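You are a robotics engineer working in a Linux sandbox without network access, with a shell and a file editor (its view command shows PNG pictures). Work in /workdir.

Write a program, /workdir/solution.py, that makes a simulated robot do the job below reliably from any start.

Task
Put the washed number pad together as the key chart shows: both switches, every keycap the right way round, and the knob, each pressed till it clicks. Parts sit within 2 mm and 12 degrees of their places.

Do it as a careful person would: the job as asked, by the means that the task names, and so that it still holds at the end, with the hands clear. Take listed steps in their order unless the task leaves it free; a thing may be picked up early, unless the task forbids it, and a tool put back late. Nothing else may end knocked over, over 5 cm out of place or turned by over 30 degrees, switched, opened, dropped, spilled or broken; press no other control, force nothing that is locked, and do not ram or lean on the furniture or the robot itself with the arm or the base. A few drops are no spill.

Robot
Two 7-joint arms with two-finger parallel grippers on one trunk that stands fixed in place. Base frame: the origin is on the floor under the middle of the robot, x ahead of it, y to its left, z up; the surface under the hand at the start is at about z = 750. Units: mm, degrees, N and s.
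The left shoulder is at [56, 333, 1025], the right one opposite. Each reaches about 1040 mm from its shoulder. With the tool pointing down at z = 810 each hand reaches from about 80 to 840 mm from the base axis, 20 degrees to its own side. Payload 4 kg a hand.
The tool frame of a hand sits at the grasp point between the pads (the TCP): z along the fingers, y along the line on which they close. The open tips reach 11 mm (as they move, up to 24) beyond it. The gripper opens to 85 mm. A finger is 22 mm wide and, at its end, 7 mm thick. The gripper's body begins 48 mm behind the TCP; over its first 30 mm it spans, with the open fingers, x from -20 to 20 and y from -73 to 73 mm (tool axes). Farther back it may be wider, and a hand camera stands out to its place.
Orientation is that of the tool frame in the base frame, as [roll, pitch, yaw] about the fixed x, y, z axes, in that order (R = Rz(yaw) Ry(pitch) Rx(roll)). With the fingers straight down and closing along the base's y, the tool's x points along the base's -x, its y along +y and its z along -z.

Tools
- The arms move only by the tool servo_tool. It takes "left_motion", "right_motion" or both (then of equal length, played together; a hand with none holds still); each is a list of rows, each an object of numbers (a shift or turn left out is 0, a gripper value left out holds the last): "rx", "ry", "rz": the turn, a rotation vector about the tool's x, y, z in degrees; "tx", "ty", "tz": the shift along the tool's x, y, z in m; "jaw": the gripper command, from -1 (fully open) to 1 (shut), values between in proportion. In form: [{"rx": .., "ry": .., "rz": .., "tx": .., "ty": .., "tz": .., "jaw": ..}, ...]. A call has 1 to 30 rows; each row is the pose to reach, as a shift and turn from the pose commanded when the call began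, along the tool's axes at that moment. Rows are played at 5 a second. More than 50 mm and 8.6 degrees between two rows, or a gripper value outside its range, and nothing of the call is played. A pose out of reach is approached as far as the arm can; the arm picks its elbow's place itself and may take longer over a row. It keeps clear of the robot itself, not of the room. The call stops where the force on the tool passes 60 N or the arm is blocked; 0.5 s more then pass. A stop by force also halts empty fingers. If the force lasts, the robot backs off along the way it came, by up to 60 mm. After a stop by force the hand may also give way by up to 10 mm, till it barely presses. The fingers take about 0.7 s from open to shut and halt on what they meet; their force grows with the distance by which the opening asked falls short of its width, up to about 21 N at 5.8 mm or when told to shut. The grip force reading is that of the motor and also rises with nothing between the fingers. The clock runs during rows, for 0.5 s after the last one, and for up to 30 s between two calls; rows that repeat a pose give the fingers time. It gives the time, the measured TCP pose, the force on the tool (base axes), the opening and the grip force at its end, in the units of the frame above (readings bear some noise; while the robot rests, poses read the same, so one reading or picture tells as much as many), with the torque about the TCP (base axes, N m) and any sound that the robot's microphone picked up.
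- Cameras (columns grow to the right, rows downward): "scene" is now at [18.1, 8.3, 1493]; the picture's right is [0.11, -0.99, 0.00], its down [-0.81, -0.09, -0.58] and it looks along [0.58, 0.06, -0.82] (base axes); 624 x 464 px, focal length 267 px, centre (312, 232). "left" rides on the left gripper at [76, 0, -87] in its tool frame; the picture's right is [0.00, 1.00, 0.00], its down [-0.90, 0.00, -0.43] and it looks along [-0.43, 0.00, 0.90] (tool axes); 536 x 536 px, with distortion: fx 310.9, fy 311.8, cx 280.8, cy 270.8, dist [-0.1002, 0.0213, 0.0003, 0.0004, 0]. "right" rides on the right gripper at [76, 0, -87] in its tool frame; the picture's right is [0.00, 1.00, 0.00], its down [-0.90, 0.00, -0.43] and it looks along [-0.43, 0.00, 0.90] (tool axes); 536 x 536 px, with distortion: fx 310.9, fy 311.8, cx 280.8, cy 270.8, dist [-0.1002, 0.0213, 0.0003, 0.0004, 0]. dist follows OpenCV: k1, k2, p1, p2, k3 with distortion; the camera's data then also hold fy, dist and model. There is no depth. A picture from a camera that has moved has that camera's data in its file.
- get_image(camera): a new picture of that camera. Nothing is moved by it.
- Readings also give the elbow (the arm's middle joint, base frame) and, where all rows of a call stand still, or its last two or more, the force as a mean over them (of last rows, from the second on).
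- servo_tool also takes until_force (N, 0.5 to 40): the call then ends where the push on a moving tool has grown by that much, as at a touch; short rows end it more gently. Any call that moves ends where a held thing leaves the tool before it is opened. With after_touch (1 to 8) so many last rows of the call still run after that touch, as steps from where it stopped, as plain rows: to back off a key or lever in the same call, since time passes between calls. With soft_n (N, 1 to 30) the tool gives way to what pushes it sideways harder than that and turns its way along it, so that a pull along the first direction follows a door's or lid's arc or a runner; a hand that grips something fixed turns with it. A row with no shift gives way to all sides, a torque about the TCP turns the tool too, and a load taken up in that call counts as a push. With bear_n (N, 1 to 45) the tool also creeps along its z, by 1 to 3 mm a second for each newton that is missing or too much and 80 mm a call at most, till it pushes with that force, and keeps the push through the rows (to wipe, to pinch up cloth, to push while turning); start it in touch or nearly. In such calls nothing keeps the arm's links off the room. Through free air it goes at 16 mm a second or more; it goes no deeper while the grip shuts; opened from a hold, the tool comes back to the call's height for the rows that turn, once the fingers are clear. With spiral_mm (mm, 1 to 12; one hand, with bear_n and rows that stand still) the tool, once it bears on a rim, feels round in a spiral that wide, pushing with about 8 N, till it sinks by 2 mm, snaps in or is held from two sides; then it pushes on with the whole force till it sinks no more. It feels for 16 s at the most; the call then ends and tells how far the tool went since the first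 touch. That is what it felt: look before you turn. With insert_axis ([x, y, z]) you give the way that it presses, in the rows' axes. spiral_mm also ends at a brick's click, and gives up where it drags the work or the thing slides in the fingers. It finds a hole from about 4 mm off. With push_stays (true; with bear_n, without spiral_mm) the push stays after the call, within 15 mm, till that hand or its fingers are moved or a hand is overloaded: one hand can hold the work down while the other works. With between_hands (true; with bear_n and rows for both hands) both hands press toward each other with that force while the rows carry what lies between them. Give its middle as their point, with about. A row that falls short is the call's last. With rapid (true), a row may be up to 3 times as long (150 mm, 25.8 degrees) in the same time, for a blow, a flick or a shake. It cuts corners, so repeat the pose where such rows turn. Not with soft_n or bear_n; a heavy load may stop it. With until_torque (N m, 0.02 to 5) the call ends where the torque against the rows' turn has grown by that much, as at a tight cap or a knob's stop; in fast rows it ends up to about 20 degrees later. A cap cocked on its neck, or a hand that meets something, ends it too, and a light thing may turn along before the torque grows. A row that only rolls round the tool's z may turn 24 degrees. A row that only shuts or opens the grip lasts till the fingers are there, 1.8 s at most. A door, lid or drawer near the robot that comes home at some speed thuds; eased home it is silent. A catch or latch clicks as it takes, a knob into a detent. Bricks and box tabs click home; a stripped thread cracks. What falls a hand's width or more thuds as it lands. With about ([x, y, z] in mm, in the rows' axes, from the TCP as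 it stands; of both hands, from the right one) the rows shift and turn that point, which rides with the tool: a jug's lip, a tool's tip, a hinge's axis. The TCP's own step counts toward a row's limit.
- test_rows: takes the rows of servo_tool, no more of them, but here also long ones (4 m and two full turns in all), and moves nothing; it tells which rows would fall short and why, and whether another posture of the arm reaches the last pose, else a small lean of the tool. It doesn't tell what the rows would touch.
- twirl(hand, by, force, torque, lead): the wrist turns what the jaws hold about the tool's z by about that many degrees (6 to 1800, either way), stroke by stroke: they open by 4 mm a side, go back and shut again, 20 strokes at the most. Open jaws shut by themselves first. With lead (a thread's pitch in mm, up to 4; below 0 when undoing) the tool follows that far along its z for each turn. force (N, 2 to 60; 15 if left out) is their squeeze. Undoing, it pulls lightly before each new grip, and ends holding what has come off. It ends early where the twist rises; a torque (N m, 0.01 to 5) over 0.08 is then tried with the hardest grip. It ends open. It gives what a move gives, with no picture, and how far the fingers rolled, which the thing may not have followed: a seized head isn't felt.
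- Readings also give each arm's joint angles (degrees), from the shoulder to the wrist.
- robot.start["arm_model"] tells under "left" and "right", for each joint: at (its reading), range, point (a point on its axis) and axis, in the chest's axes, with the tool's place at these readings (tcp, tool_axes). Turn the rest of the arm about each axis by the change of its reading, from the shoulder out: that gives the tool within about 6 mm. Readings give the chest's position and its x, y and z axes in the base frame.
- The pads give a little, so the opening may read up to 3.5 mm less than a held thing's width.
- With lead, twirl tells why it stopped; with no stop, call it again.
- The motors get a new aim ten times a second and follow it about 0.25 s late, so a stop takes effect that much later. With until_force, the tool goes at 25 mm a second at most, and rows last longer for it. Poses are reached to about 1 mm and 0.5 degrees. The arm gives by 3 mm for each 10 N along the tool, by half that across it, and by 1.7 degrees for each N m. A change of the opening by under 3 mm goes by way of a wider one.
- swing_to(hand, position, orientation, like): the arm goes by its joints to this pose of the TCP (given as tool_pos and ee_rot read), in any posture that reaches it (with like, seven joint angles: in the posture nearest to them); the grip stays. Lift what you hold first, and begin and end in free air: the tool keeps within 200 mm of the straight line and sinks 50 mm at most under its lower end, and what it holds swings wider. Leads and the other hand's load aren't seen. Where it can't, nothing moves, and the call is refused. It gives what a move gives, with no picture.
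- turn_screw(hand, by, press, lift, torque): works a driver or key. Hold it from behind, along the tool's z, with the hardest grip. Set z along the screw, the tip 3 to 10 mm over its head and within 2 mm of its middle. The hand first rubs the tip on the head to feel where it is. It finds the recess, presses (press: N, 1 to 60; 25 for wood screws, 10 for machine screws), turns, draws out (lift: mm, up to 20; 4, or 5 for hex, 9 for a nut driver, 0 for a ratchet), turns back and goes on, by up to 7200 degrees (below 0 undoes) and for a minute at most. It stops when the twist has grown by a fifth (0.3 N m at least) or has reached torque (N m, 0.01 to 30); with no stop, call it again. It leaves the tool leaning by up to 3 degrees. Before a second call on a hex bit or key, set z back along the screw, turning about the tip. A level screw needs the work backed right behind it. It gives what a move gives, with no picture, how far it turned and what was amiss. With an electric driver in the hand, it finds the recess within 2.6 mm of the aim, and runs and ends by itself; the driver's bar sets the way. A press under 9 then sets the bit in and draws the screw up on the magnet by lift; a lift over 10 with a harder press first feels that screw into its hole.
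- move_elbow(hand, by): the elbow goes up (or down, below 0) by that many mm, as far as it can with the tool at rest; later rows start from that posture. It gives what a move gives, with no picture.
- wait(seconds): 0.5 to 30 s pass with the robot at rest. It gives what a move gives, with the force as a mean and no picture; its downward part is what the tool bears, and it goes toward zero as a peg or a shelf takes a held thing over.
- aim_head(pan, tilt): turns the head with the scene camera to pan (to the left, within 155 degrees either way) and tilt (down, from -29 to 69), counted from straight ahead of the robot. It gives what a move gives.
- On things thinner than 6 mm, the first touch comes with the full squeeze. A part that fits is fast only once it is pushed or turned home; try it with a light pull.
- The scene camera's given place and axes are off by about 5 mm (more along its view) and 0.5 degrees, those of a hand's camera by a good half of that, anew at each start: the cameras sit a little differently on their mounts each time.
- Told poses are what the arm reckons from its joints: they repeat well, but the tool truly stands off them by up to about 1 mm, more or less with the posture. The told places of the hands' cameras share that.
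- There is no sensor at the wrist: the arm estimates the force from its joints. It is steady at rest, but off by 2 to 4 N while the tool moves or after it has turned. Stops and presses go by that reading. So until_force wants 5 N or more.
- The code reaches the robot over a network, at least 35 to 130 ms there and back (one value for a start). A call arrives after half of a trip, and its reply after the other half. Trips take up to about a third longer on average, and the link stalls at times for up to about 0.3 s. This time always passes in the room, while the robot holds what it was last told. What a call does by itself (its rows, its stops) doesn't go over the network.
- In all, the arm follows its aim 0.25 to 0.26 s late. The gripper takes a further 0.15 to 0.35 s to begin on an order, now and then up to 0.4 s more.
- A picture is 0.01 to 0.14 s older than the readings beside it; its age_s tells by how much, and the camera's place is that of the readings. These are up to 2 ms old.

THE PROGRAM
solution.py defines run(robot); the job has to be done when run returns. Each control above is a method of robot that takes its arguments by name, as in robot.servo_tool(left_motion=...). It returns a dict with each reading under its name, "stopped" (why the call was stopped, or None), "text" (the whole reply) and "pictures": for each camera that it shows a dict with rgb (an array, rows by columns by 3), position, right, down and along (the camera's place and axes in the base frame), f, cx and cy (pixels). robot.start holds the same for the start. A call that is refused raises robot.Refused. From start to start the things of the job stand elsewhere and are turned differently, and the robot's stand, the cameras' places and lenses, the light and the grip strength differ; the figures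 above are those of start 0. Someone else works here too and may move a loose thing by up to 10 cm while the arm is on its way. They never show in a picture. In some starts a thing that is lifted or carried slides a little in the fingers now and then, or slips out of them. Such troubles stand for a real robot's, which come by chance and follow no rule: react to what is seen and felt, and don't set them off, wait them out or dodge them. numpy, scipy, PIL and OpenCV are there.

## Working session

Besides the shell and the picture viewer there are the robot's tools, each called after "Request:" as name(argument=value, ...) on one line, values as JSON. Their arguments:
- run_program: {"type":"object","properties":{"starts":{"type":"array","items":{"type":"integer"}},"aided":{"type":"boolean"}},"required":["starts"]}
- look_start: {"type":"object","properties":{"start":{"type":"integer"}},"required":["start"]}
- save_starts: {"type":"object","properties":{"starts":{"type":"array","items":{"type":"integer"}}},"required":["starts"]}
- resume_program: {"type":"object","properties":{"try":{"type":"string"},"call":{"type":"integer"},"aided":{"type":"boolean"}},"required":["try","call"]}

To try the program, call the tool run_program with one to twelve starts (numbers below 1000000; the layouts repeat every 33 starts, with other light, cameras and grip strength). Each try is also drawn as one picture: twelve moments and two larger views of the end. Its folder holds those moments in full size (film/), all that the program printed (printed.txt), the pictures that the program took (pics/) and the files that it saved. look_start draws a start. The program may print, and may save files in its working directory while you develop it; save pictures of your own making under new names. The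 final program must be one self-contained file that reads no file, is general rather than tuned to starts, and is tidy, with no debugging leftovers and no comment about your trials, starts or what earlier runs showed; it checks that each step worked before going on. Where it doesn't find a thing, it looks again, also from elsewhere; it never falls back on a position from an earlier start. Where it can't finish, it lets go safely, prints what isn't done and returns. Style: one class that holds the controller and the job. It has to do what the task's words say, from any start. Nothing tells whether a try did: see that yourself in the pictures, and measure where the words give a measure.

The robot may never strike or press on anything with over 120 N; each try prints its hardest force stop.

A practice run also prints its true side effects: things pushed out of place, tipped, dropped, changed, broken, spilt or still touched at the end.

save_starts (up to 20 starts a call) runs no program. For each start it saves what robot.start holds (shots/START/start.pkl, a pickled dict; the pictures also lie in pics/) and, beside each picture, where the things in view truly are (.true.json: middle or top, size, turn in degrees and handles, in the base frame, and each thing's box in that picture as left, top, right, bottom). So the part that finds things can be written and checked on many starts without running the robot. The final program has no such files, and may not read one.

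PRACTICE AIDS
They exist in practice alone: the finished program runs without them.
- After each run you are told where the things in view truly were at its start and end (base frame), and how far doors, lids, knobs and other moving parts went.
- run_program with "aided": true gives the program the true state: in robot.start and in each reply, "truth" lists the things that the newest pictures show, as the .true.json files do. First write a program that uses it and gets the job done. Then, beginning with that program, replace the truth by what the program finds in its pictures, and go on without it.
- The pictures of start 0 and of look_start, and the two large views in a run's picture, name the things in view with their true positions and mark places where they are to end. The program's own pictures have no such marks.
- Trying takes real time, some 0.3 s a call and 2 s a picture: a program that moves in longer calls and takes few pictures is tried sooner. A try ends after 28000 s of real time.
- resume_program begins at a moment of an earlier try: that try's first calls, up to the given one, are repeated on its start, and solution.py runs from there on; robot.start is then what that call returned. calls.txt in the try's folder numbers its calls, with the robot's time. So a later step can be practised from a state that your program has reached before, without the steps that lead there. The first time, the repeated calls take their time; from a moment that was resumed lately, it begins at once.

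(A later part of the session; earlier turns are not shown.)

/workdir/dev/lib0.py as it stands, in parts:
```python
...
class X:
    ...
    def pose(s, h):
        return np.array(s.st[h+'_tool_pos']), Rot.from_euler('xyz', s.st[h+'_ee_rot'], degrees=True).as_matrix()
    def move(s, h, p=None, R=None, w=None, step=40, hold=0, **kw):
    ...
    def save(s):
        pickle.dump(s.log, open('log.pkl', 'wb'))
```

Request:
run_program(starts=[0], aided=true)

```text
start 0: the program ran to its end; ended at 62 s after 44 calls; force stops 0; side effects: none; picture: runs/005_start0/film.png
truly, at the start (base frame, mm): number pad middle [585.0, 46.0, 763.0], turned -87.0 degrees; loose key switch middle [642.0, -42.0, 758.0], turned -72.0 degrees; loose key switch middle [536.0, -85.0, 758.0], turned -88.0 degrees; lock keycap middle [629.0, 229.0, 755.0], turned 150.0 degrees; divide keycap middle [647.0, 169.0, 755.0], turned -57.0 degrees; times keycap middle [436.0, -23.0, 755.0], turned 116.0 degrees; minus keycap middle [596.0, 181.0, 755.0], turned -80.0 degrees; seven keycap middle [420.0, 134.0, 755.0], turned -76.0 degrees; eight keycap middle [496.0, 291.0, 755.0], turned 84.0 degrees; nine keycap middle [486.0, -40.0, 755.0], turned -171.0 degrees; plus keycap middle [430.0, -165.0, 755.0], turned 18.0 degrees; four keycap middle [420.0, 195.0, 755.0], turned -82.0 degrees; five keycap middle [587.0, -58.0, 755.0], turned -79.0 degrees; six keycap middle [458.0, 168.0, 755.0], turned -165.0 degrees; one keycap middle [425.0, -71.0, 755.0], turned 49.0 degrees; two keycap middle [498.0, 167.0, 755.0], turned 53.0 degrees
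truly, at the end (base frame, mm): number pad middle [617.0, 39.0, 763.0], turned -87.0 degrees; loose key switch middle [642.0, -42.0, 758.0], turned -72.0 degrees; loose key switch middle [536.0, -85.0, 758.0], turned -88.0 degrees; lock keycap middle [629.0, 229.0, 755.0], turned 150.0 degrees; divide keycap middle [647.0, 169.0, 755.0], turned -57.0 degrees; times keycap middle [436.0, -23.0, 755.0], turned 116.0 degrees; minus keycap middle [596.0, 181.0, 755.0], turned -80.0 degrees; seven keycap middle [420.0, 134.0, 755.0], turned -76.0 degrees; eight keycap middle [496.0, 291.0, 755.0], turned 84.0 degrees; nine keycap middle [486.0, -40.0, 755.0], turned -171.0 degrees; plus keycap middle [430.0, -165.0, 755.0], turned 18.0 degrees; four keycap middle [420.0, 195.0, 755.0], turned -82.0 degrees; five keycap middle [574.0, -51.0, 755.0], turned -82.0 degrees; six keycap middle [458.0, 168.0, 755.0], turned -165.0 degrees; one keycap middle [425.0, -71.0, 755.0], turned 49.0 degrees; two keycap middle [498.0, 167.0, 755.0], turned 53.0 degrees
t joints allow a turn about the tool's z of: [150.0, -280.0]"]
 19.2 [539.4, 46.0, 804.9] [179.5, 0.1, 0.2] F [-3.8, -0.8, 0.7] w 85.1 0.2 None ["left joints allow a turn about the tool's z of: [250.0, -180.0]"]
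 21.4 [585.1, 45.5, 842.9] [-179.7, 27.8, 0.1] F [-4.3, -0.5, 1.8] w 85.1 0.2 None ['left hand out of reach, approached as far as the arm can: row 4 (row 4: joint 6 at its end (1 is at the shoulder); short by 6.0 mm and 2.0 degrees)', "left joints allow a turn about the tool's z of: [200.0, -150.0]"]
 24.1 [530.9, 46.0, 792.4] [179.9, -14.9, 0.3] F [-3.1, -1.1, 1.9] w 85.1 0.0 None ["left joints allow a turn about the tool's z of: [270.0, -190.0]"]
 28.6 [622.8, 84.3, 790.5] [-179.8, -14.9, -135.3] F [-2.2, -0.6, 0.2] w 85.1 0.1 None ["left joints allow a turn about the tool's z of: [90.0, -310.0]"]
 30.7 [639.5, 45.4, 791.1] [-179.9, -15.1, -179.9] F [0.2, 0.9, 0.6] w 85.1 0.0 None ["left joints allow a turn about the tool's z of: [30.0, -320.0]"]
 32.1 [624.1, 18.7, 777.3] [178.4, -8.7, -179.7] F [6.7, 9.8, 14.2] w 85.5 0.2 None ["left joints allow a turn about the tool's z of: [40.0, -330.0]"]
 33.6 [669.4, 30.6, 772.6] [-179.5, -10.5, -179.7] F [-11.6, 4.3, 21.5] w 83.6 0.1 None ["left joints allow a turn about the tool's z of: [20.0, -320.0]"]
 36.5 [647.5, 33.2, 831.7] [179.8, 23.9, -120.7] F [-1.8, 0.6, 1.1] w 85.1 0.2 None ["left joints allow a turn about the tool's z of: [110.0, -250.0]"]
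 39.8 [539.2, -79.7, 830.4] [-179.8, 30.1, -120.3] F [-2.1, 1.7, 2.7] w 85.1 0.0 None ["left joints allow a turn about the tool's z of: [130.0, -240.0]"]
 41.9 [561.7, -37.9, 763.5] [180.0, -10.1, -119.8] F [-2.6, 0.3, 1.5] w 85.1 0.0 None ["left joints allow a turn about the tool's z of: [120.0, -290.0]"]
 48.7 [536.1, 368.1, 829.4] [-180.0, 29.7, -179.9] F [0.8, 0.5, 1.2] w 85.1 0.0 None ["left joints allow a turn about the tool's z of: [160.0, -280.0]"]
 51.1 [583.5, 366.7, 763.8] [179.8, -9.8, 179.8] F [-1.6, 1.0, -0.4] w 85.1 0.0 None ["left joints allow a turn about the tool's z of: [30.0, -360.0]"]
 54.7 [530.8, 374.6, 830.4] [-179.8, 29.9, -89.7] F [-2.5, 0.2, 1.2] w 85.1 0.1 None ["left joints allow a turn about the tool's z of: [150.0, -310.0]"]
 56.3 [495.6, 287.2, 829.6] [179.8, 35.0, -90.2] F [-1.9, -0.7, 1.1] w 85.1 0.1 None ["left joints allow a turn about the tool's z of: [160.0, -300.0]"]
 59.9 [551.8, 289.6, 768.3] [-178.9, -9.5, 179.6] F [0.9, 0.2, 11.8] w 85.8 0.0 None ["left joints allow a turn about the tool's z of: [50.0, -360.0]"]
```

```bash
cd /workdir; cat > dev/geo.py <<'E'
import numpy as np, cv2, pickle
from scipy.spatial.transform import Rotation as Rot
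K=np.array([[310.9,0,280.8],[0,311.8,270.8],[0,0,1]]); D=np.array([-0.1002,0.0213,0.0003,0.0004,0])
def camR(p):
    R=np.array([p['right'],p['down'],p['along']]).T
    u,_,v=np.linalg.svd(R); return u@v
def proj(p,P):
    q=(np.asarray(P,float)-p['position'])@camR(p)
    x,y=q[...,0]/q[...,2],q[...,1]/q[...,2]
    if 'dist' in p:
        r=x*x+y*y; k=1+D[0]*r+D[1]*r*r
        x,y=x*k+2*D[2]*x*y+D[3]*(r+2*x*x), y*k+D[2]*(r+2*y*y)+2*D[3]*x*y
    return np.stack([x*p['f']+p['cx'],y*p.get('fy',p['f'])+p['cy']],-1)
def crop(p,P,r,S=640):
    u,v=proj(p,P)
    M=np.array([[-2*r/S,0,u+r],[0,-2*r/S,v+r]])
    return cv2.warpAffine(p['rgb'][...,::-1].copy(),M,(S,S),flags=cv2.INTER_CUBIC|cv2.WARP_INVERSE_MAP)
def mosaic(ims,cols,f='/workdir/v/a.png'):
    ims=[np.dstack([i]*3) if i.ndim==2 else i for i in ims]
    H=max(i.shape[0] for i in ims);W=max(i.shape[1] for i in ims)
    ims=[cv2.copyMakeBorder(np.ascontiguousarray(np.clip(i,0,255).astype(np.uint8)),0,H-i.shape[0],0,W-i.shape[1],0) for i in ims]
    while len(ims)%cols: ims.append(ims[0]*0)
    cv2.imwrite(f,np.vstack([np.hstack(ims[i:i+cols]) for i in range(0,len(ims),cols)]))
def gam(i,g=0.6): return (255*(i/255.)**g).astype(np.uint8)
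E
cd dev; python3 -c "
from geo import *
L=pickle.load(open('../runs/005_start0/log.pkl','rb'))
P=[l['pic'] for l in L]
ims=[crop(P[1],[560,46,765],120),crop(P[5],[620,46,765],120),crop(P[6],[590,46,765],170),crop(P[8],[560,30,765],70),crop(P[12],[536,-85,758],30),crop(P[13],[536,-85,758],40),crop(P[14],[530,368,758],45),crop(P[15],[530,368,758],60),crop(P[17],[496,291,755],30)]
mosaic([cv2.resize(gam(i),(520,520),interpolation=cv2.INTER_AREA) for i in ims],3)
"
```

```text
(no output)
```

View /workdir/v/a.png

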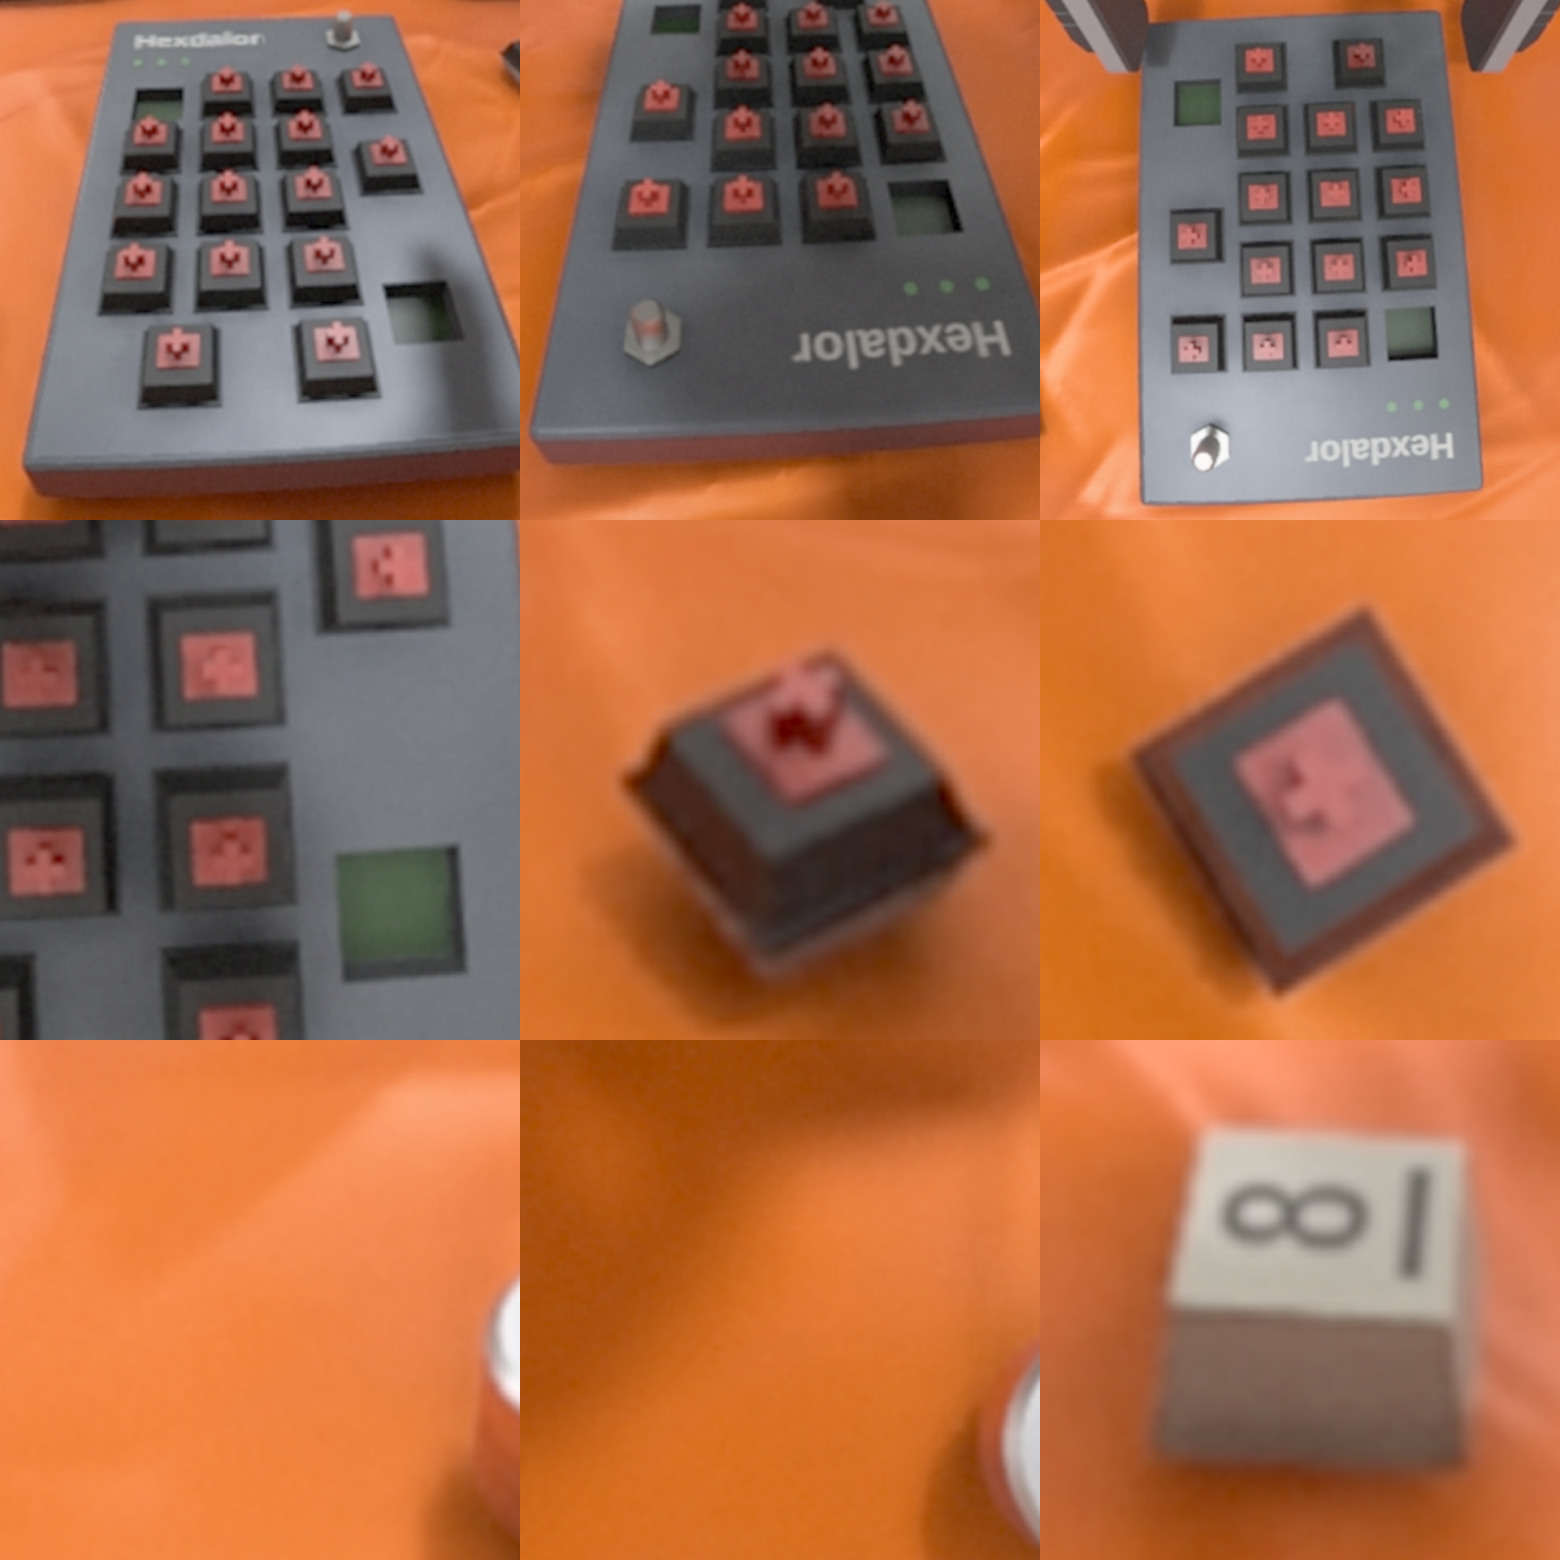

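```bash
cd /workdir/dev; cat > t1.py <<'E'
from geo import *
import json
ims=[]
for s in range(33):
    d=pickle.load(open(f'../shots/{s}/start.pkl','rb'))
    pad=json.load(open(f'../shots/{s}/pics/000_scene.true.json'))['things'][0]
    p=d['pictures']['scene']
    c=np.array(pad['centre'])
    u,v=np.meshgrid(np.arange(400),np.arange(230))
    P=np.stack([c[0]+(125-v)*2.4,c[1]+(170-u)*2.4,u*0+752],-1)
    m=proj(p,P).astype(np.float32)
    i=cv2.remap(p['rgb'][...,::-1].copy(),m[...,0],m[...,1],cv2.INTER_CUBIC)
    cv2.putText(i,str(s),(3,14),0,0.5,(0,255,255)); ims.append(i)
    o=[]
    for h in ['left','right']:
        R=Rot.from_euler('xyz',d[h+'_ee_rot'],degrees=True).as_matrix()
        q=d['pictures'][h]
        o+= [(R.T@(q['position']-d[h+'_tool_pos'])).round(1),(R.T@q['along']).round(3)]
    if s<6: print(s,*o)
mosaic(ims,5)
E
python3 t1.py
```

```text
0 [ 77.    0.2 -87.2] [-0.432  0.001  0.902] [ 75.8  -0.9 -86.6] [-0.432 -0.001  0.902]
1 [ 76.2  -0.8 -87.6] [-0.431  0.     0.902] [ 76.1   0.7 -86.8] [-0.431  0.     0.902]
2 [ 76.4   0.4 -87.1] [-0.429 -0.     0.903] [ 76.7  -0.1 -86.6] [-0.43  -0.     0.903]
3 [ 76.9   0.4 -87.2] [-0.431  0.001  0.902] [ 76.3  -1.1 -86.8] [-0.43   0.001  0.903]
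4 [ 76.8   0.2 -87.6] [-0.428 -0.     0.904] [ 75.9  -1.1 -86.9] [-0.429  0.     0.903]
5 [ 76.    0.7 -87.2] [-0.43   0.     0.903] [ 77.5  -0.2 -86.9] [-0.431  0.     0.902]
```

View /workdir/v/a.png

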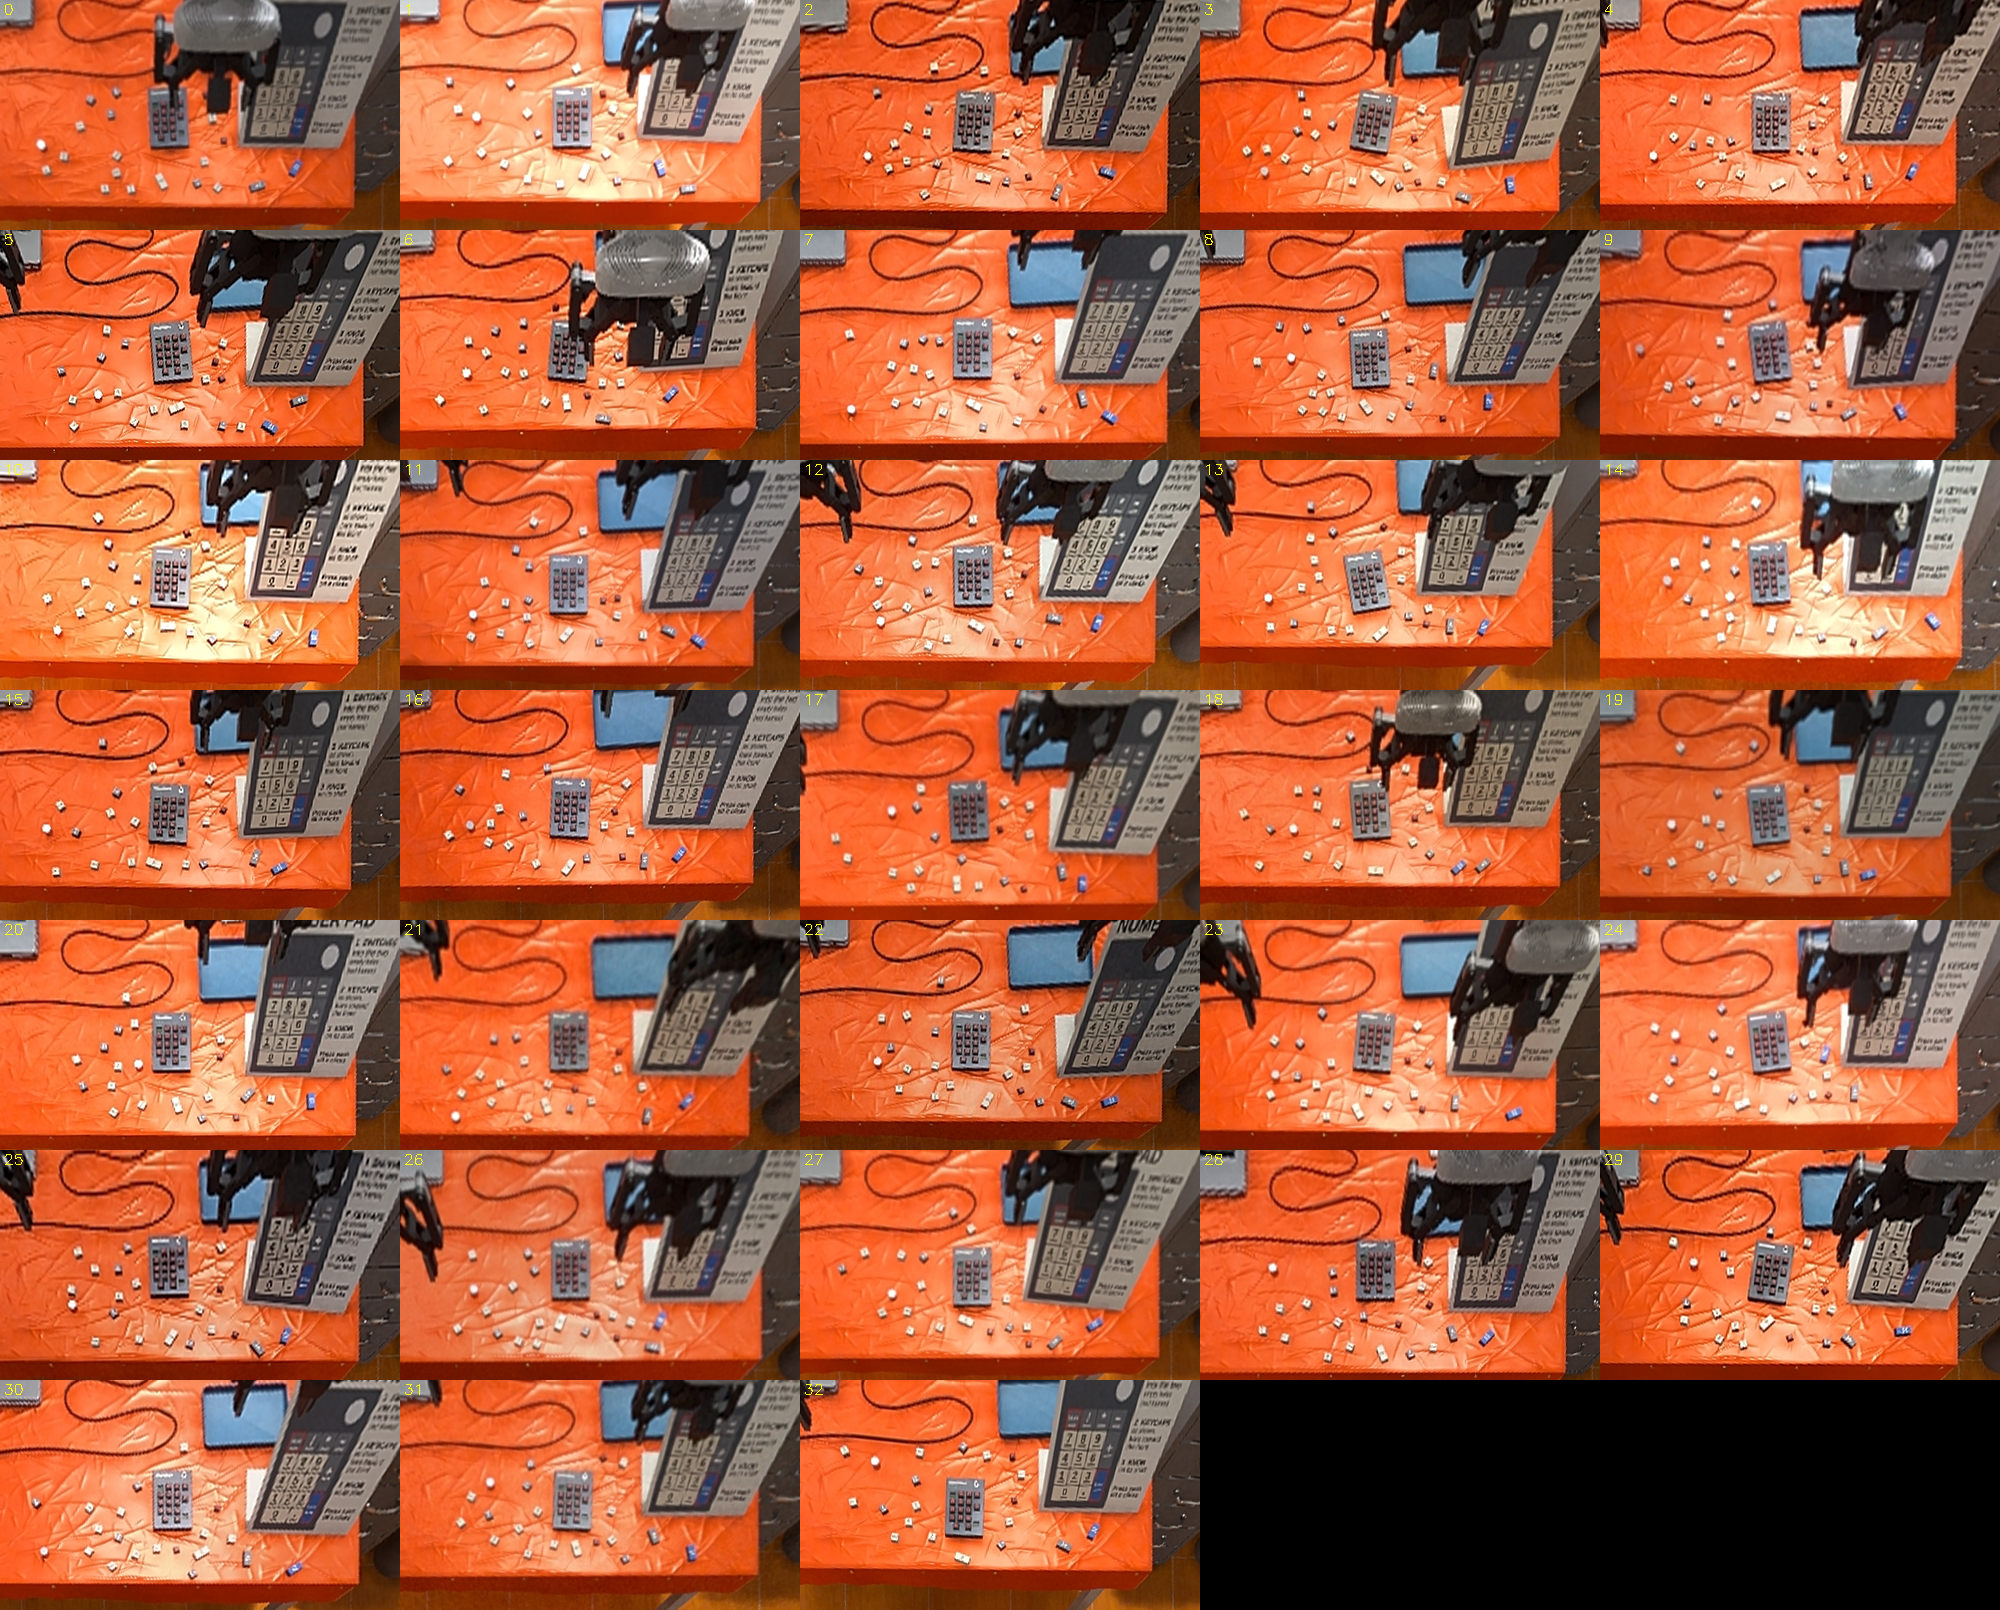

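```bash
cd /workdir/dev; cat > fit0.py <<'E'
from geo import *
from scipy.optimize import least_squares
uu,vv=np.meshgrid(np.arange(536.),np.arange(536.))
RAY=cv2.undistortPointsIter(np.stack([uu,vv],-1).reshape(-1,1,2),K,D,None,None,(3,20,1e-9)).reshape(536,536,2).astype(np.float32)
def T(p=(0,0,0),rv=(0,0,0)):
    M=np.eye(4); M[:3,:3]=Rot.from_rotvec(rv,degrees=True).as_matrix(); M[:3,3]=p; return M
def camT(p):
    M=np.eye(4); M[:3,:3]=camR(p); M[:3,3]=p['position']; return M
def toolT(st,h):
    M=np.eye(4); M[:3,:3]=Rot.from_euler('xyz',st[h+'_ee_rot'],degrees=True).as_matrix(); M[:3,3]=st[h+'_tool_pos']; return M
def pix(q):
    x,y=q[...,0]/q[...,2],q[...,1]/q[...,2]
    r=x*x+y*y; k=1+D[0]*r+D[1]*r*r
    x,y=x*k+2*D[2]*x*y+D[3]*(r+2*x*x), y*k+D[2]*(r+2*y*y)+2*D[3]*x*y
    return np.stack([x*310.9+280.8,y*311.8+270.8],-1)
def ap(M,P): return np.asarray(P,float)@M[:3,:3].T+M[:3,3]
def rect(w,l,z,x=0,y=0): return np.array([[x-w/2,y-l/2,z],[x+w/2,y-l/2,z],[x+w/2,y+l/2,z],[x-w/2,y+l/2,z]])
def ring(r,z,n=24,a0=0,x=0,y=0):
    a=np.arange(n)*2*np.pi/n+a0; return np.stack([x+r*np.cos(a),y+r*np.sin(a),a*0+z],1)
def prism(lo,hi):
    n=len(lo); return [hi]+[np.array([lo[i],lo[(i+1)%n],hi[(i+1)%n],hi[i]]) for i in range(n)]
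def cover(ray,q):
    a=q[:,:2]/q[:,2:]; e=np.roll(a,-1,0)-a
    if (a[:,0]*e[:,1]-a[:,1]*e[:,0]).sum()>=0: return None
    n=np.stack([e[:,1],-e[:,0]],1)/np.linalg.norm(e,axis=1)[:,None]*311
    c=np.clip(ray@n.T.astype(np.float32)-(n*a).sum(1).astype(np.float32)+.5,0,1)
    if len(q)==4: return np.maximum(c[...,0]+c[...,2]-1,0)*np.maximum(c[...,1]+c[...,3]-1,0)
    return c.min(-1)
def layers(ray,M,solids):
    out=[]; free=np.ones(ray.shape[:2],np.float32)
    for s in solids[::-1]:
        cs=[cover(ray,ap(M,f)) for f in s]
        cs=[free*0 if c is None else c for c in cs]
        tot=np.maximum(sum(cs),1)
        cs=[c/tot*free for c in cs]; free=free-sum(cs); out=cs+out
    return np.dstack([free]+out)
def solve(L,img,w,sig,grad=True):
    L=cv2.GaussianBlur(L,(9,9),sig)
    H,W=L.shape[:2]; gx,gy=np.meshgrid(np.linspace(-1,1,W),np.linspace(-1,1,H))
    A=np.dstack([L,L[...,0]*gx,L[...,0]*gy]).reshape(H*W,-1).astype(float)
    I=img.reshape(-1,3).astype(float); ww=w.reshape(-1,1)
    fg=(1-L[...,0]).reshape(-1,1)*ww
    m=(I*fg).sum(0)/fg.sum()
    Aw=A*ww
    c=np.linalg.solve(Aw.T@A+.1*np.eye(A.shape[1]),Aw.T@(I-m))
    S=A@c+m
    return S.reshape(H,W,3)
def window(M,solids,pad=6):
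    u=pix(ap(M,np.vstack([f for s in solids for f in s])))
    lo=np.floor(u.min(0)-pad).astype(int); hi=np.ceil(u.max(0)+pad).astype(int)
    if lo.min()<0 or hi.max()>536: return None
    return np.s_[lo[1]:hi[1],lo[0]:hi[0]]
KEYS={'lock':(0,0),'divide':(1,0),'times':(2,0),'minus':(3,0),'seven':(0,1),'eight':(1,1),'nine':(2,1),'plus':(3,1.5),'four':(0,2),'five':(1,2),'six':(2,2),'one':(0,3),'two':(1,3),'three':(2,3),'enter':(3,3.5),'zero':(.5,4),'dot':(2,4)}
E
cat > t2.py <<'E'
from fit0 import *
L=pickle.load(open('../runs/004_start0/log.pkl','rb'))
L2=pickle.load(open('../runs/005_start0/log.pkl','rb'))
V=[L[i] for i in [4,5,8,9,10,11]]+L2[:9]
for l in V[::2]:
    X=np.linalg.inv(toolT(l['st'],'left'))@camT(l['pic']); print(X[:3,3].round(2),Rot.from_matrix(X[:3,:3]).as_euler('zyx',degrees=True).round(2))
S=[v for k,v in KEYS.items() if k not in('lock','enter')]
def pts(g): return np.array([[(c-1.5)*g[0],g[1]-r*g[0],0] for c,r in S])
def blobs(rgb):
    f=rgb.astype(float); red=(f[...,0]-f[...,1])/(f[...,0]+10); m=(red>.35)&(f[...,1]-f[...,2]<.12*f[...,0])&(f[...,0]>45)
    m=cv2.morphologyEx(m.astype(np.uint8),cv2.MORPH_CLOSE,np.ones((3,3)))
    n,lab,st,c=cv2.connectedComponentsWithStats(m); return c[1:][(st[1:,4]>40)&(st[1:,4]<600)]
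B=[blobs(l['pic']['rgb']) for l in V]
def res(x):
    r=[]
    for l,b in zip(V,B):
        M=np.linalg.inv(camT(l['pic'])@T(x[:3],x[3:6]))@T(x[6:9],[0,0,x[9]])
        u=pix(ap(M,pts([x[10],24])))
        d=u[:,None]-b[None]; j=np.linalg.norm(d,axis=2).argmin(1); r.append(d[np.arange(len(u)),j])
    return np.concatenate(r).ravel()
x=np.array([0,0,0,0,0,0,585,46,771,-87,19.05])
for sc in [5,2,.7]:
    x=least_squares(res,x,loss='cauchy',f_scale=sc).x; print(x.round(2),np.median(abs(res(x))))
np.save('he0.npy',x)
ims=[]
for l in [V[6],V[12],V[14],V[7]]:
    M=np.linalg.inv(camT(l['pic'])@T(x[:3],x[3:6]))@T([x[6],x[7],750],[0,0,x[9]])
    u,v=np.meshgrid(np.arange(-55,55,.25),np.arange(75,-75,-.25))
    m=pix(ap(M,np.stack([u,v,u*0+14],-1))).astype(np.float32)
    i=gam(cv2.remap(l['pic']['rgb'][...,::-1].copy(),m[...,0],m[...,1],cv2.INTER_CUBIC))
    i[28::544,::4]=0;i[::4,36::368]=0
    ims.append(i)
mosaic(ims,4)
E
python3 t2.py
```

```text
[ 77.7    0.15 -87.27] [ 9.002e+01 -2.553e+01 -4.000e-02]
[ 76.53   0.57 -87.23] [ 90.05 -25.61   0.11]
[ 75.52   0.74 -87.8 ] [ 90.09 -25.41   0.18]
[ 76.9    0.2  -87.13] [ 8.997e+01 -2.557e+01 -5.000e-02]
[ 76.01   1.   -87.28] [ 8.993e+01 -2.553e+01  7.000e-02]
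[ 75.85  -0.17 -87.24] [ 9.008e+01 -2.538e+01  9.000e-02]
[ 76.07  -0.18 -87.17] [ 9.008e+01 -2.540e+01  5.000e-02]
[ 77.07   0.44 -87.55] [ 8.991e+01 -2.564e+01 -1.000e-02]
[-4.1000e-01  5.7000e-01 -4.1900e+00 -2.8000e-01  4.8000e-01  2.0000e-01
  5.8671e+02  4.5880e+01  7.7380e+02 -8.7270e+01  1.9070e+01] 0.38686102285004154
[-5.2000e-01  8.5000e-01 -4.5900e+00 -2.0000e-01  5.2000e-01  2.3000e-01
  5.8679e+02  4.5880e+01  7.7385e+02 -8.7300e+01  1.9130e+01] 0.3952859619144249
[-4.7000e-01  9.9000e-01 -4.5300e+00 -1.2000e-01  5.1000e-01  2.1000e-01
  5.8681e+02  4.5880e+01  7.7381e+02 -8.7280e+01  1.9130e+01] 0.3563041299114289
```

View /workdir/v/a.png

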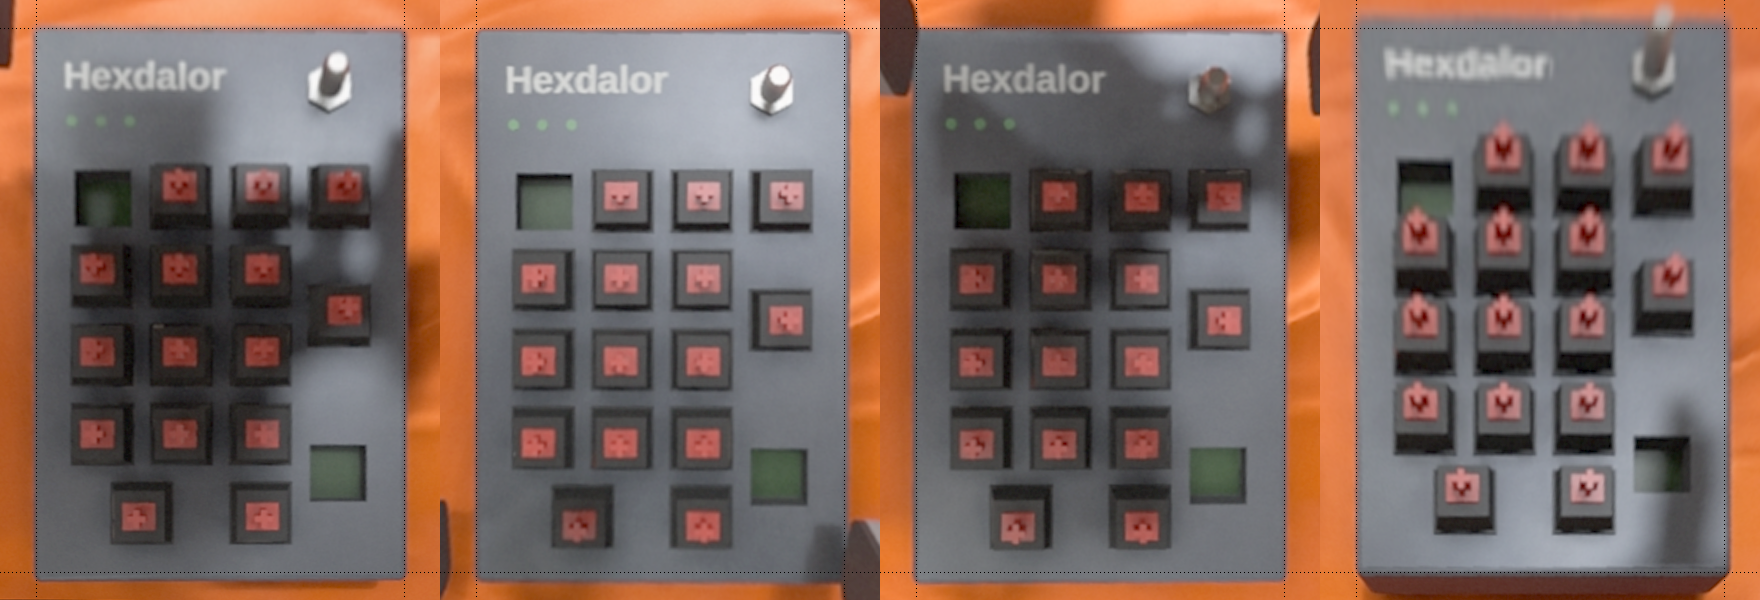

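```bash
cd /workdir/dev; cat > fit1.py <<'E'
from fit0 import *
def solid(lo,hi,top,side,share=None):
    n=len(lo); f=[(np.array([lo[i],lo[(i+1)%n],hi[(i+1)%n],hi[i]]), side+(i if share is None else i*share//n)) for i in range(n)]
    return f+([(hi,top)] if top is not None else [])
def dense(P,step=12):
    out=[]
    for a,b in zip(P,np.roll(P,-1,0)):
        n=int(np.linalg.norm(b-a)//step)+1
        out+=[a+(b-a)*k/n for k in range(n)]
    return np.array(out)
def paint(groups,M,box,fine):
    x0,y0,W,H=box
    lab=np.zeros((H*fine,W*fine),np.uint8)
    eye=-M[:3,:3].T@M[:3,3]
    gs=groups[:1]+sorted(groups[1:],key=lambda g:-np.linalg.norm(g[-1][0].mean(0)[:2]-eye[:2]))
    faces=[f for g in gs for f in g]
    u=(pix(ap(M,np.vstack([f[0] for f in faces])))-[x0,y0]+.5)*fine-.5
    u=np.round(u*16).astype(np.int32); i=0
    for P,k in faces:
        q=u[i:i+len(P)]; i+=len(P)
        if cv2.contourArea(q,True)<0: cv2.fillPoly(lab,[q],int(k),8,4)
    return lab
def lay(lab,fine,Kn,sig):
    H,W=lab.shape[0]//fine,lab.shape[1]//fine
    idx=(np.arange(H*W).reshape(H,1,W,1)*Kn+lab.reshape(H,fine,W,fine))
    L=np.bincount(idx.ravel(),minlength=H*W*Kn).reshape(H,W,Kn).astype(np.float32)/fine**2
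    return cv2.GaussianBlur(L,(7,7),sig)
def tiles(a,t):
    H,W=a.shape[:2]; return a.reshape(H//t,t,W//t,t,-1).swapaxes(1,2).reshape(-1,t*t,a.size//(H*W))
def untile(a,t,H,W): return a.reshape(H//t,W//t,t,t,-1).swapaxes(1,2).reshape(H,W,-1)
def synth(L,img,w,t):
    H,W,Kn=L.shape
    A=tiles(L,t); I=tiles(img,t); Aw=(A*tiles(w,t)).swapaxes(1,2)
    N=Aw@A; b=Aw@I
    m=img.mean((0,1))
    g=np.linalg.solve(N.sum(0)+.05*np.eye(Kn),b.sum(0)+.05*m)
    c=np.linalg.solve(N+.5*np.eye(Kn),b+.5*g).astype(np.float32)
    return untile(A@c,t,H,W)
def boxof(groups,M,t,pad=5):
    u=pix(ap(M,np.vstack([f[0] for g in groups for f in g])))
    lo=np.clip(np.floor(u.min(0)-pad).astype(int),0,535); hi=np.clip(np.ceil(u.max(0)+pad).astype(int),0,536)
    sz=-((lo-hi)//t)*t; lo=np.minimum(lo,536-sz)
    return (*lo,*sz)
def switch(g,x=0,y=0,z=0,loose=False):
    R=lambda w,l,h: rect(w,l,h+z,x,y)
    f=[]
    if loose: f+=solid(R(g['lw0'],g['lw0'],-g['lh']),R(g['lw'],g['lw'],0),None,1)
    f+=solid(R(g['fw'],g['fl'],0),R(g['fw'],g['fl'],g['fh']),6,7)
    f+=solid(R(g['bw'],g['bw'],g['fh']),R(g['tw'],g['tl'],g['th']),6,7)
    f+=solid(R(g['sw'],g['sl'],g['th']),R(g['sw'],g['sl'],g['sh']),11,12,1)
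    a=solid(R(g['cw'],g['ct'],g['sh']),R(g['cw'],g['ct'],g['ch']),11,12,1)
    b=solid(R(g['ct'],g['cw'],g['sh']),R(g['ct'],g['cw'],g['ch']),11,12,1)
    return f+a[:-1]+b[:-1]+a[-1:]+b[-1:]
def padshape(g):
    W,Ln=92,g['len']; c=g['cham']
    f=solid(rect(W,Ln,-g['ph']),rect(W,Ln,-c),None,1)+solid(rect(W,Ln,-c),rect(W-2*c,Ln-2*c,0),5,24)
    f=[(dense(P),k) for P,k in f]; G=[]
    for k,(cc,r) in KEYS.items():
        x,y=g['x0']+(cc-1.5)*g['px'],g['y0']-r*g['py']
        if k in('lock','enter'):
            f+=[(rect(g['hw'],g['hw'],0,x,y),13)]
        else: G.append(switch(g,x,y))
    for i in range(3): f+=[(ring(g['lr'],0,12,0,g['lx']+i*g['ld'],g['ly']),14)]
    x,y=g['kx'],g['ky']
    G.append(solid(ring(g['nr'],0,6,np.pi/6,x,y),ring(g['nr'],g['nh'],6,np.pi/6,x,y),15,16,3)+solid(ring(g['kr'],g['nh'],16,0,x,y),ring(g['kr'],g['kh'],16,0,x,y),19,20,4))
    return [f]+G
def bundle(shape,g,free,imgs,Ms,Kn,t,its=6,sig=1.0,fine=4,tie=None):
    boxes=[boxof(shape(g),M,t) for M in Ms]
    crops=[im[b[1]:b[1]+b[3],b[0]:b[0]+b[2]].astype(np.float32) for im,b in zip(imgs,boxes)]
    Ws=[np.ones(c.shape[:2],np.float32) for c in crops]
    for it in range(its):
        n=len(free); NN=np.zeros((n+6*len(Ms),)*2); bb=np.zeros(len(NN)); tot=[]; out=[]
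        sh=shape(g); shs=[(shape({**g,k:g[k]+.15}),shape({**g,k:g[k]-.15})) for k in free]
        for v,(M,b,I) in enumerate(zip(Ms,boxes,crops)):
            S=lambda s,M: synth(lay(paint(s,M,b,fine),fine,Kn,sig),I,Ws[v],t)
            S0=S(sh,M); r=I-S0; out+= [I,S0]
            Ws[v]=(1/(1+cv2.GaussianBlur((r**2).mean(2),(0,0),1.5)/(12 if it>1 else 25)**2)).astype(np.float32)
            J=[(S(a,M)-S(c,M))/.3 for a,c in shs]
            for j in range(6):
                d=np.zeros(6); d[j]=.15 if j<2 else .3 if tie is None else [0,0,.3,1.5,1.5,1.5][j]
                J.append((S(sh,M@T(d[:3],d[3:]))-S(sh,M@T(-d[:3],-d[3:])))/(2*d[j]))
            J=np.array(J); Jw=(J*Ws[v][None,:,:,None]).reshape(len(J),-1); J=J.reshape(len(J),-1)
            ix=list(range(n))+list(range(n+6*v,n+6*v+6))
            NN[np.ix_(ix,ix)]+=Jw@J.T; bb[ix]+=Jw@r.ravel(); tot.append(np.abs(r).mean())
        reg=np.ones(len(NN))*200
        if tie is not None: reg[n:]=np.tile(tie,len(Ms))
        d=np.clip(np.linalg.solve(NN+np.diag(reg),bb),-3,3)
        for k,x in zip(free,d): g[k]=round(float(g[k]+np.clip(x,-.6,.6)),3)
        for v in range(len(Ms)): Ms[v]=Ms[v]@T(d[n+6*v:n+6*v+3],d[n+6*v+3:n+6*v+6])
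        print(it,np.round(tot,2),np.abs(d).max().round(2),flush=True)
    return out
E
cat > t3.py <<'E'
from fit1 import *
np.set_printoptions(suppress=True,linewidth=200)
L=pickle.load(open('../runs/004_start0/log.pkl','rb'))
L2=pickle.load(open('../runs/005_start0/log.pkl','rb'))
V=[L[i] for i in [4,5,8,9,10,11]]+L2[:9]
x=np.load('he0.npy')
Ms=[np.linalg.inv(camT(l['pic'])@T(x[:3],x[3:6]))@T([x[6]-1,x[7],765.5],[0,0,x[9]]) for l in V]
g=dict(len=136,cham=.7,ph=14,x0=0,y0=25,px=19.5,py=19.5,hw=14,lr=1.3,lx=-36.5,ld=7.2,ly=45,kx=27.5,ky=53,nr=6,nh=2,kr=3,kh=12,fw=15,fl=15,fh=.8,bw=14.4,tw=11.4,tl=11.4,th=6,sw=7.2,sl=6.4,sh=6.6,cw=4,ct=1.2,ch=10.2)
ims=[l['pic']['rgb'] for l in V]
sel=[6,7,8,10,11,12]
M2=[Ms[i] for i in sel]
bundle(padshape,g,[],[ims[i] for i in sel],M2,28,24,4,1.3,3)
out=bundle(padshape,g,list(g),[ims[i] for i in sel],M2,28,24,6,1.0,4)
print(g)
for i,M in zip(sel,M2): Ms[i]=M
bundle(padshape,g,[],ims,Ms,28,24,6,1.0,4)
pickle.dump((g,Ms),open('pad0.pkl','wb'))
mosaic([cv2.resize(gam(np.clip(o[::-1,::-1,::-1],0,255)),None,fx=1.6,fy=1.6) for o in out[:4]+out[8:]],4)
E
time python3 t3.py
```

```text
0 [ 7.34 10.98  7.48  6.25  5.16  6.98] 0.6
1 [7.01 9.54 6.61 6.11 4.75 6.04] 0.46
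2 [6.92 8.31 6.32 6.09 4.64 5.96] 0.27
3 [6.79 7.63 6.17 6.08 4.56 5.93] 0.22
0 [7.13 8.19 6.69 6.33 4.7  6.38] 0.96
1 [6.54 6.91 5.85 5.73 4.36 5.41] 0.92
2 [6.34 6.62 5.56 5.51 4.28 5.1 ] 0.51
3 [6.27 6.52 5.39 5.41 4.23 4.96] 0.43
4 [6.23 6.52 5.35 5.37 4.22 4.9 ] 0.27
5 [6.2  6.55 5.33 5.37 4.23 4.88] 0.15
{'len': 136.187, 'cham': 1.099, 'ph': 16.511, 'x0': 0.041, 'y0': 25.584, 'px': 19.228, 'py': 19.2, 'hw': 13.858, 'lr': 1.218, 'lx': -36.331, 'ld': 7.074, 'ly': 44.284, 'kx': 26.653, 'ky': 52.524, 'nr': 5.468, 'nh': 0.874, 'kr': 2.954, 'kh': 9.993, 'fw': 15.091, 'fl': 15.386, 'fh': 0.959, 'bw': 14.459, 'tw': 11.742, 'tl': 11.821, 'th': 5.388, 'sw': 7.33, 'sl': 6.1, 'sh': 6.696, 'cw': 4.237, 'ct': 1.644, 'ch': 10.163}
0 [8.33 8.4  9.7  7.51 8.9  6.41 6.65 6.22 5.53 5.82 5.81 4.41 5.   8.58 7.38] 0.95
1 [6.93 6.79 8.72 6.17 7.75 5.45 6.44 6.   5.29 4.86 5.64 4.3  4.85 7.56 6.26] 0.57
2 [6.69 6.56 8.4  5.61 7.15 5.08 6.43 5.97 5.25 4.54 5.61 4.29 4.81 7.05 5.75] 0.28
3 [6.64 6.47 8.33 5.51 6.9  5.02 6.44 5.91 5.19 4.45 5.58 4.25 4.78 6.82 5.55] 0.21
4 [6.64 6.5  8.35 5.48 6.87 5.02 6.46 5.92 5.19 4.44 5.59 4.24 4.78 6.79 5.54] 0.16
5 [6.63 6.5  8.35 5.47 6.88 5.01 6.47 5.91 5.19 4.44 5.61 4.24 4.79 6.8  5.54] 0.12
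real	1m14.550s
user	1m26.204s
sys	0m4.456s
```

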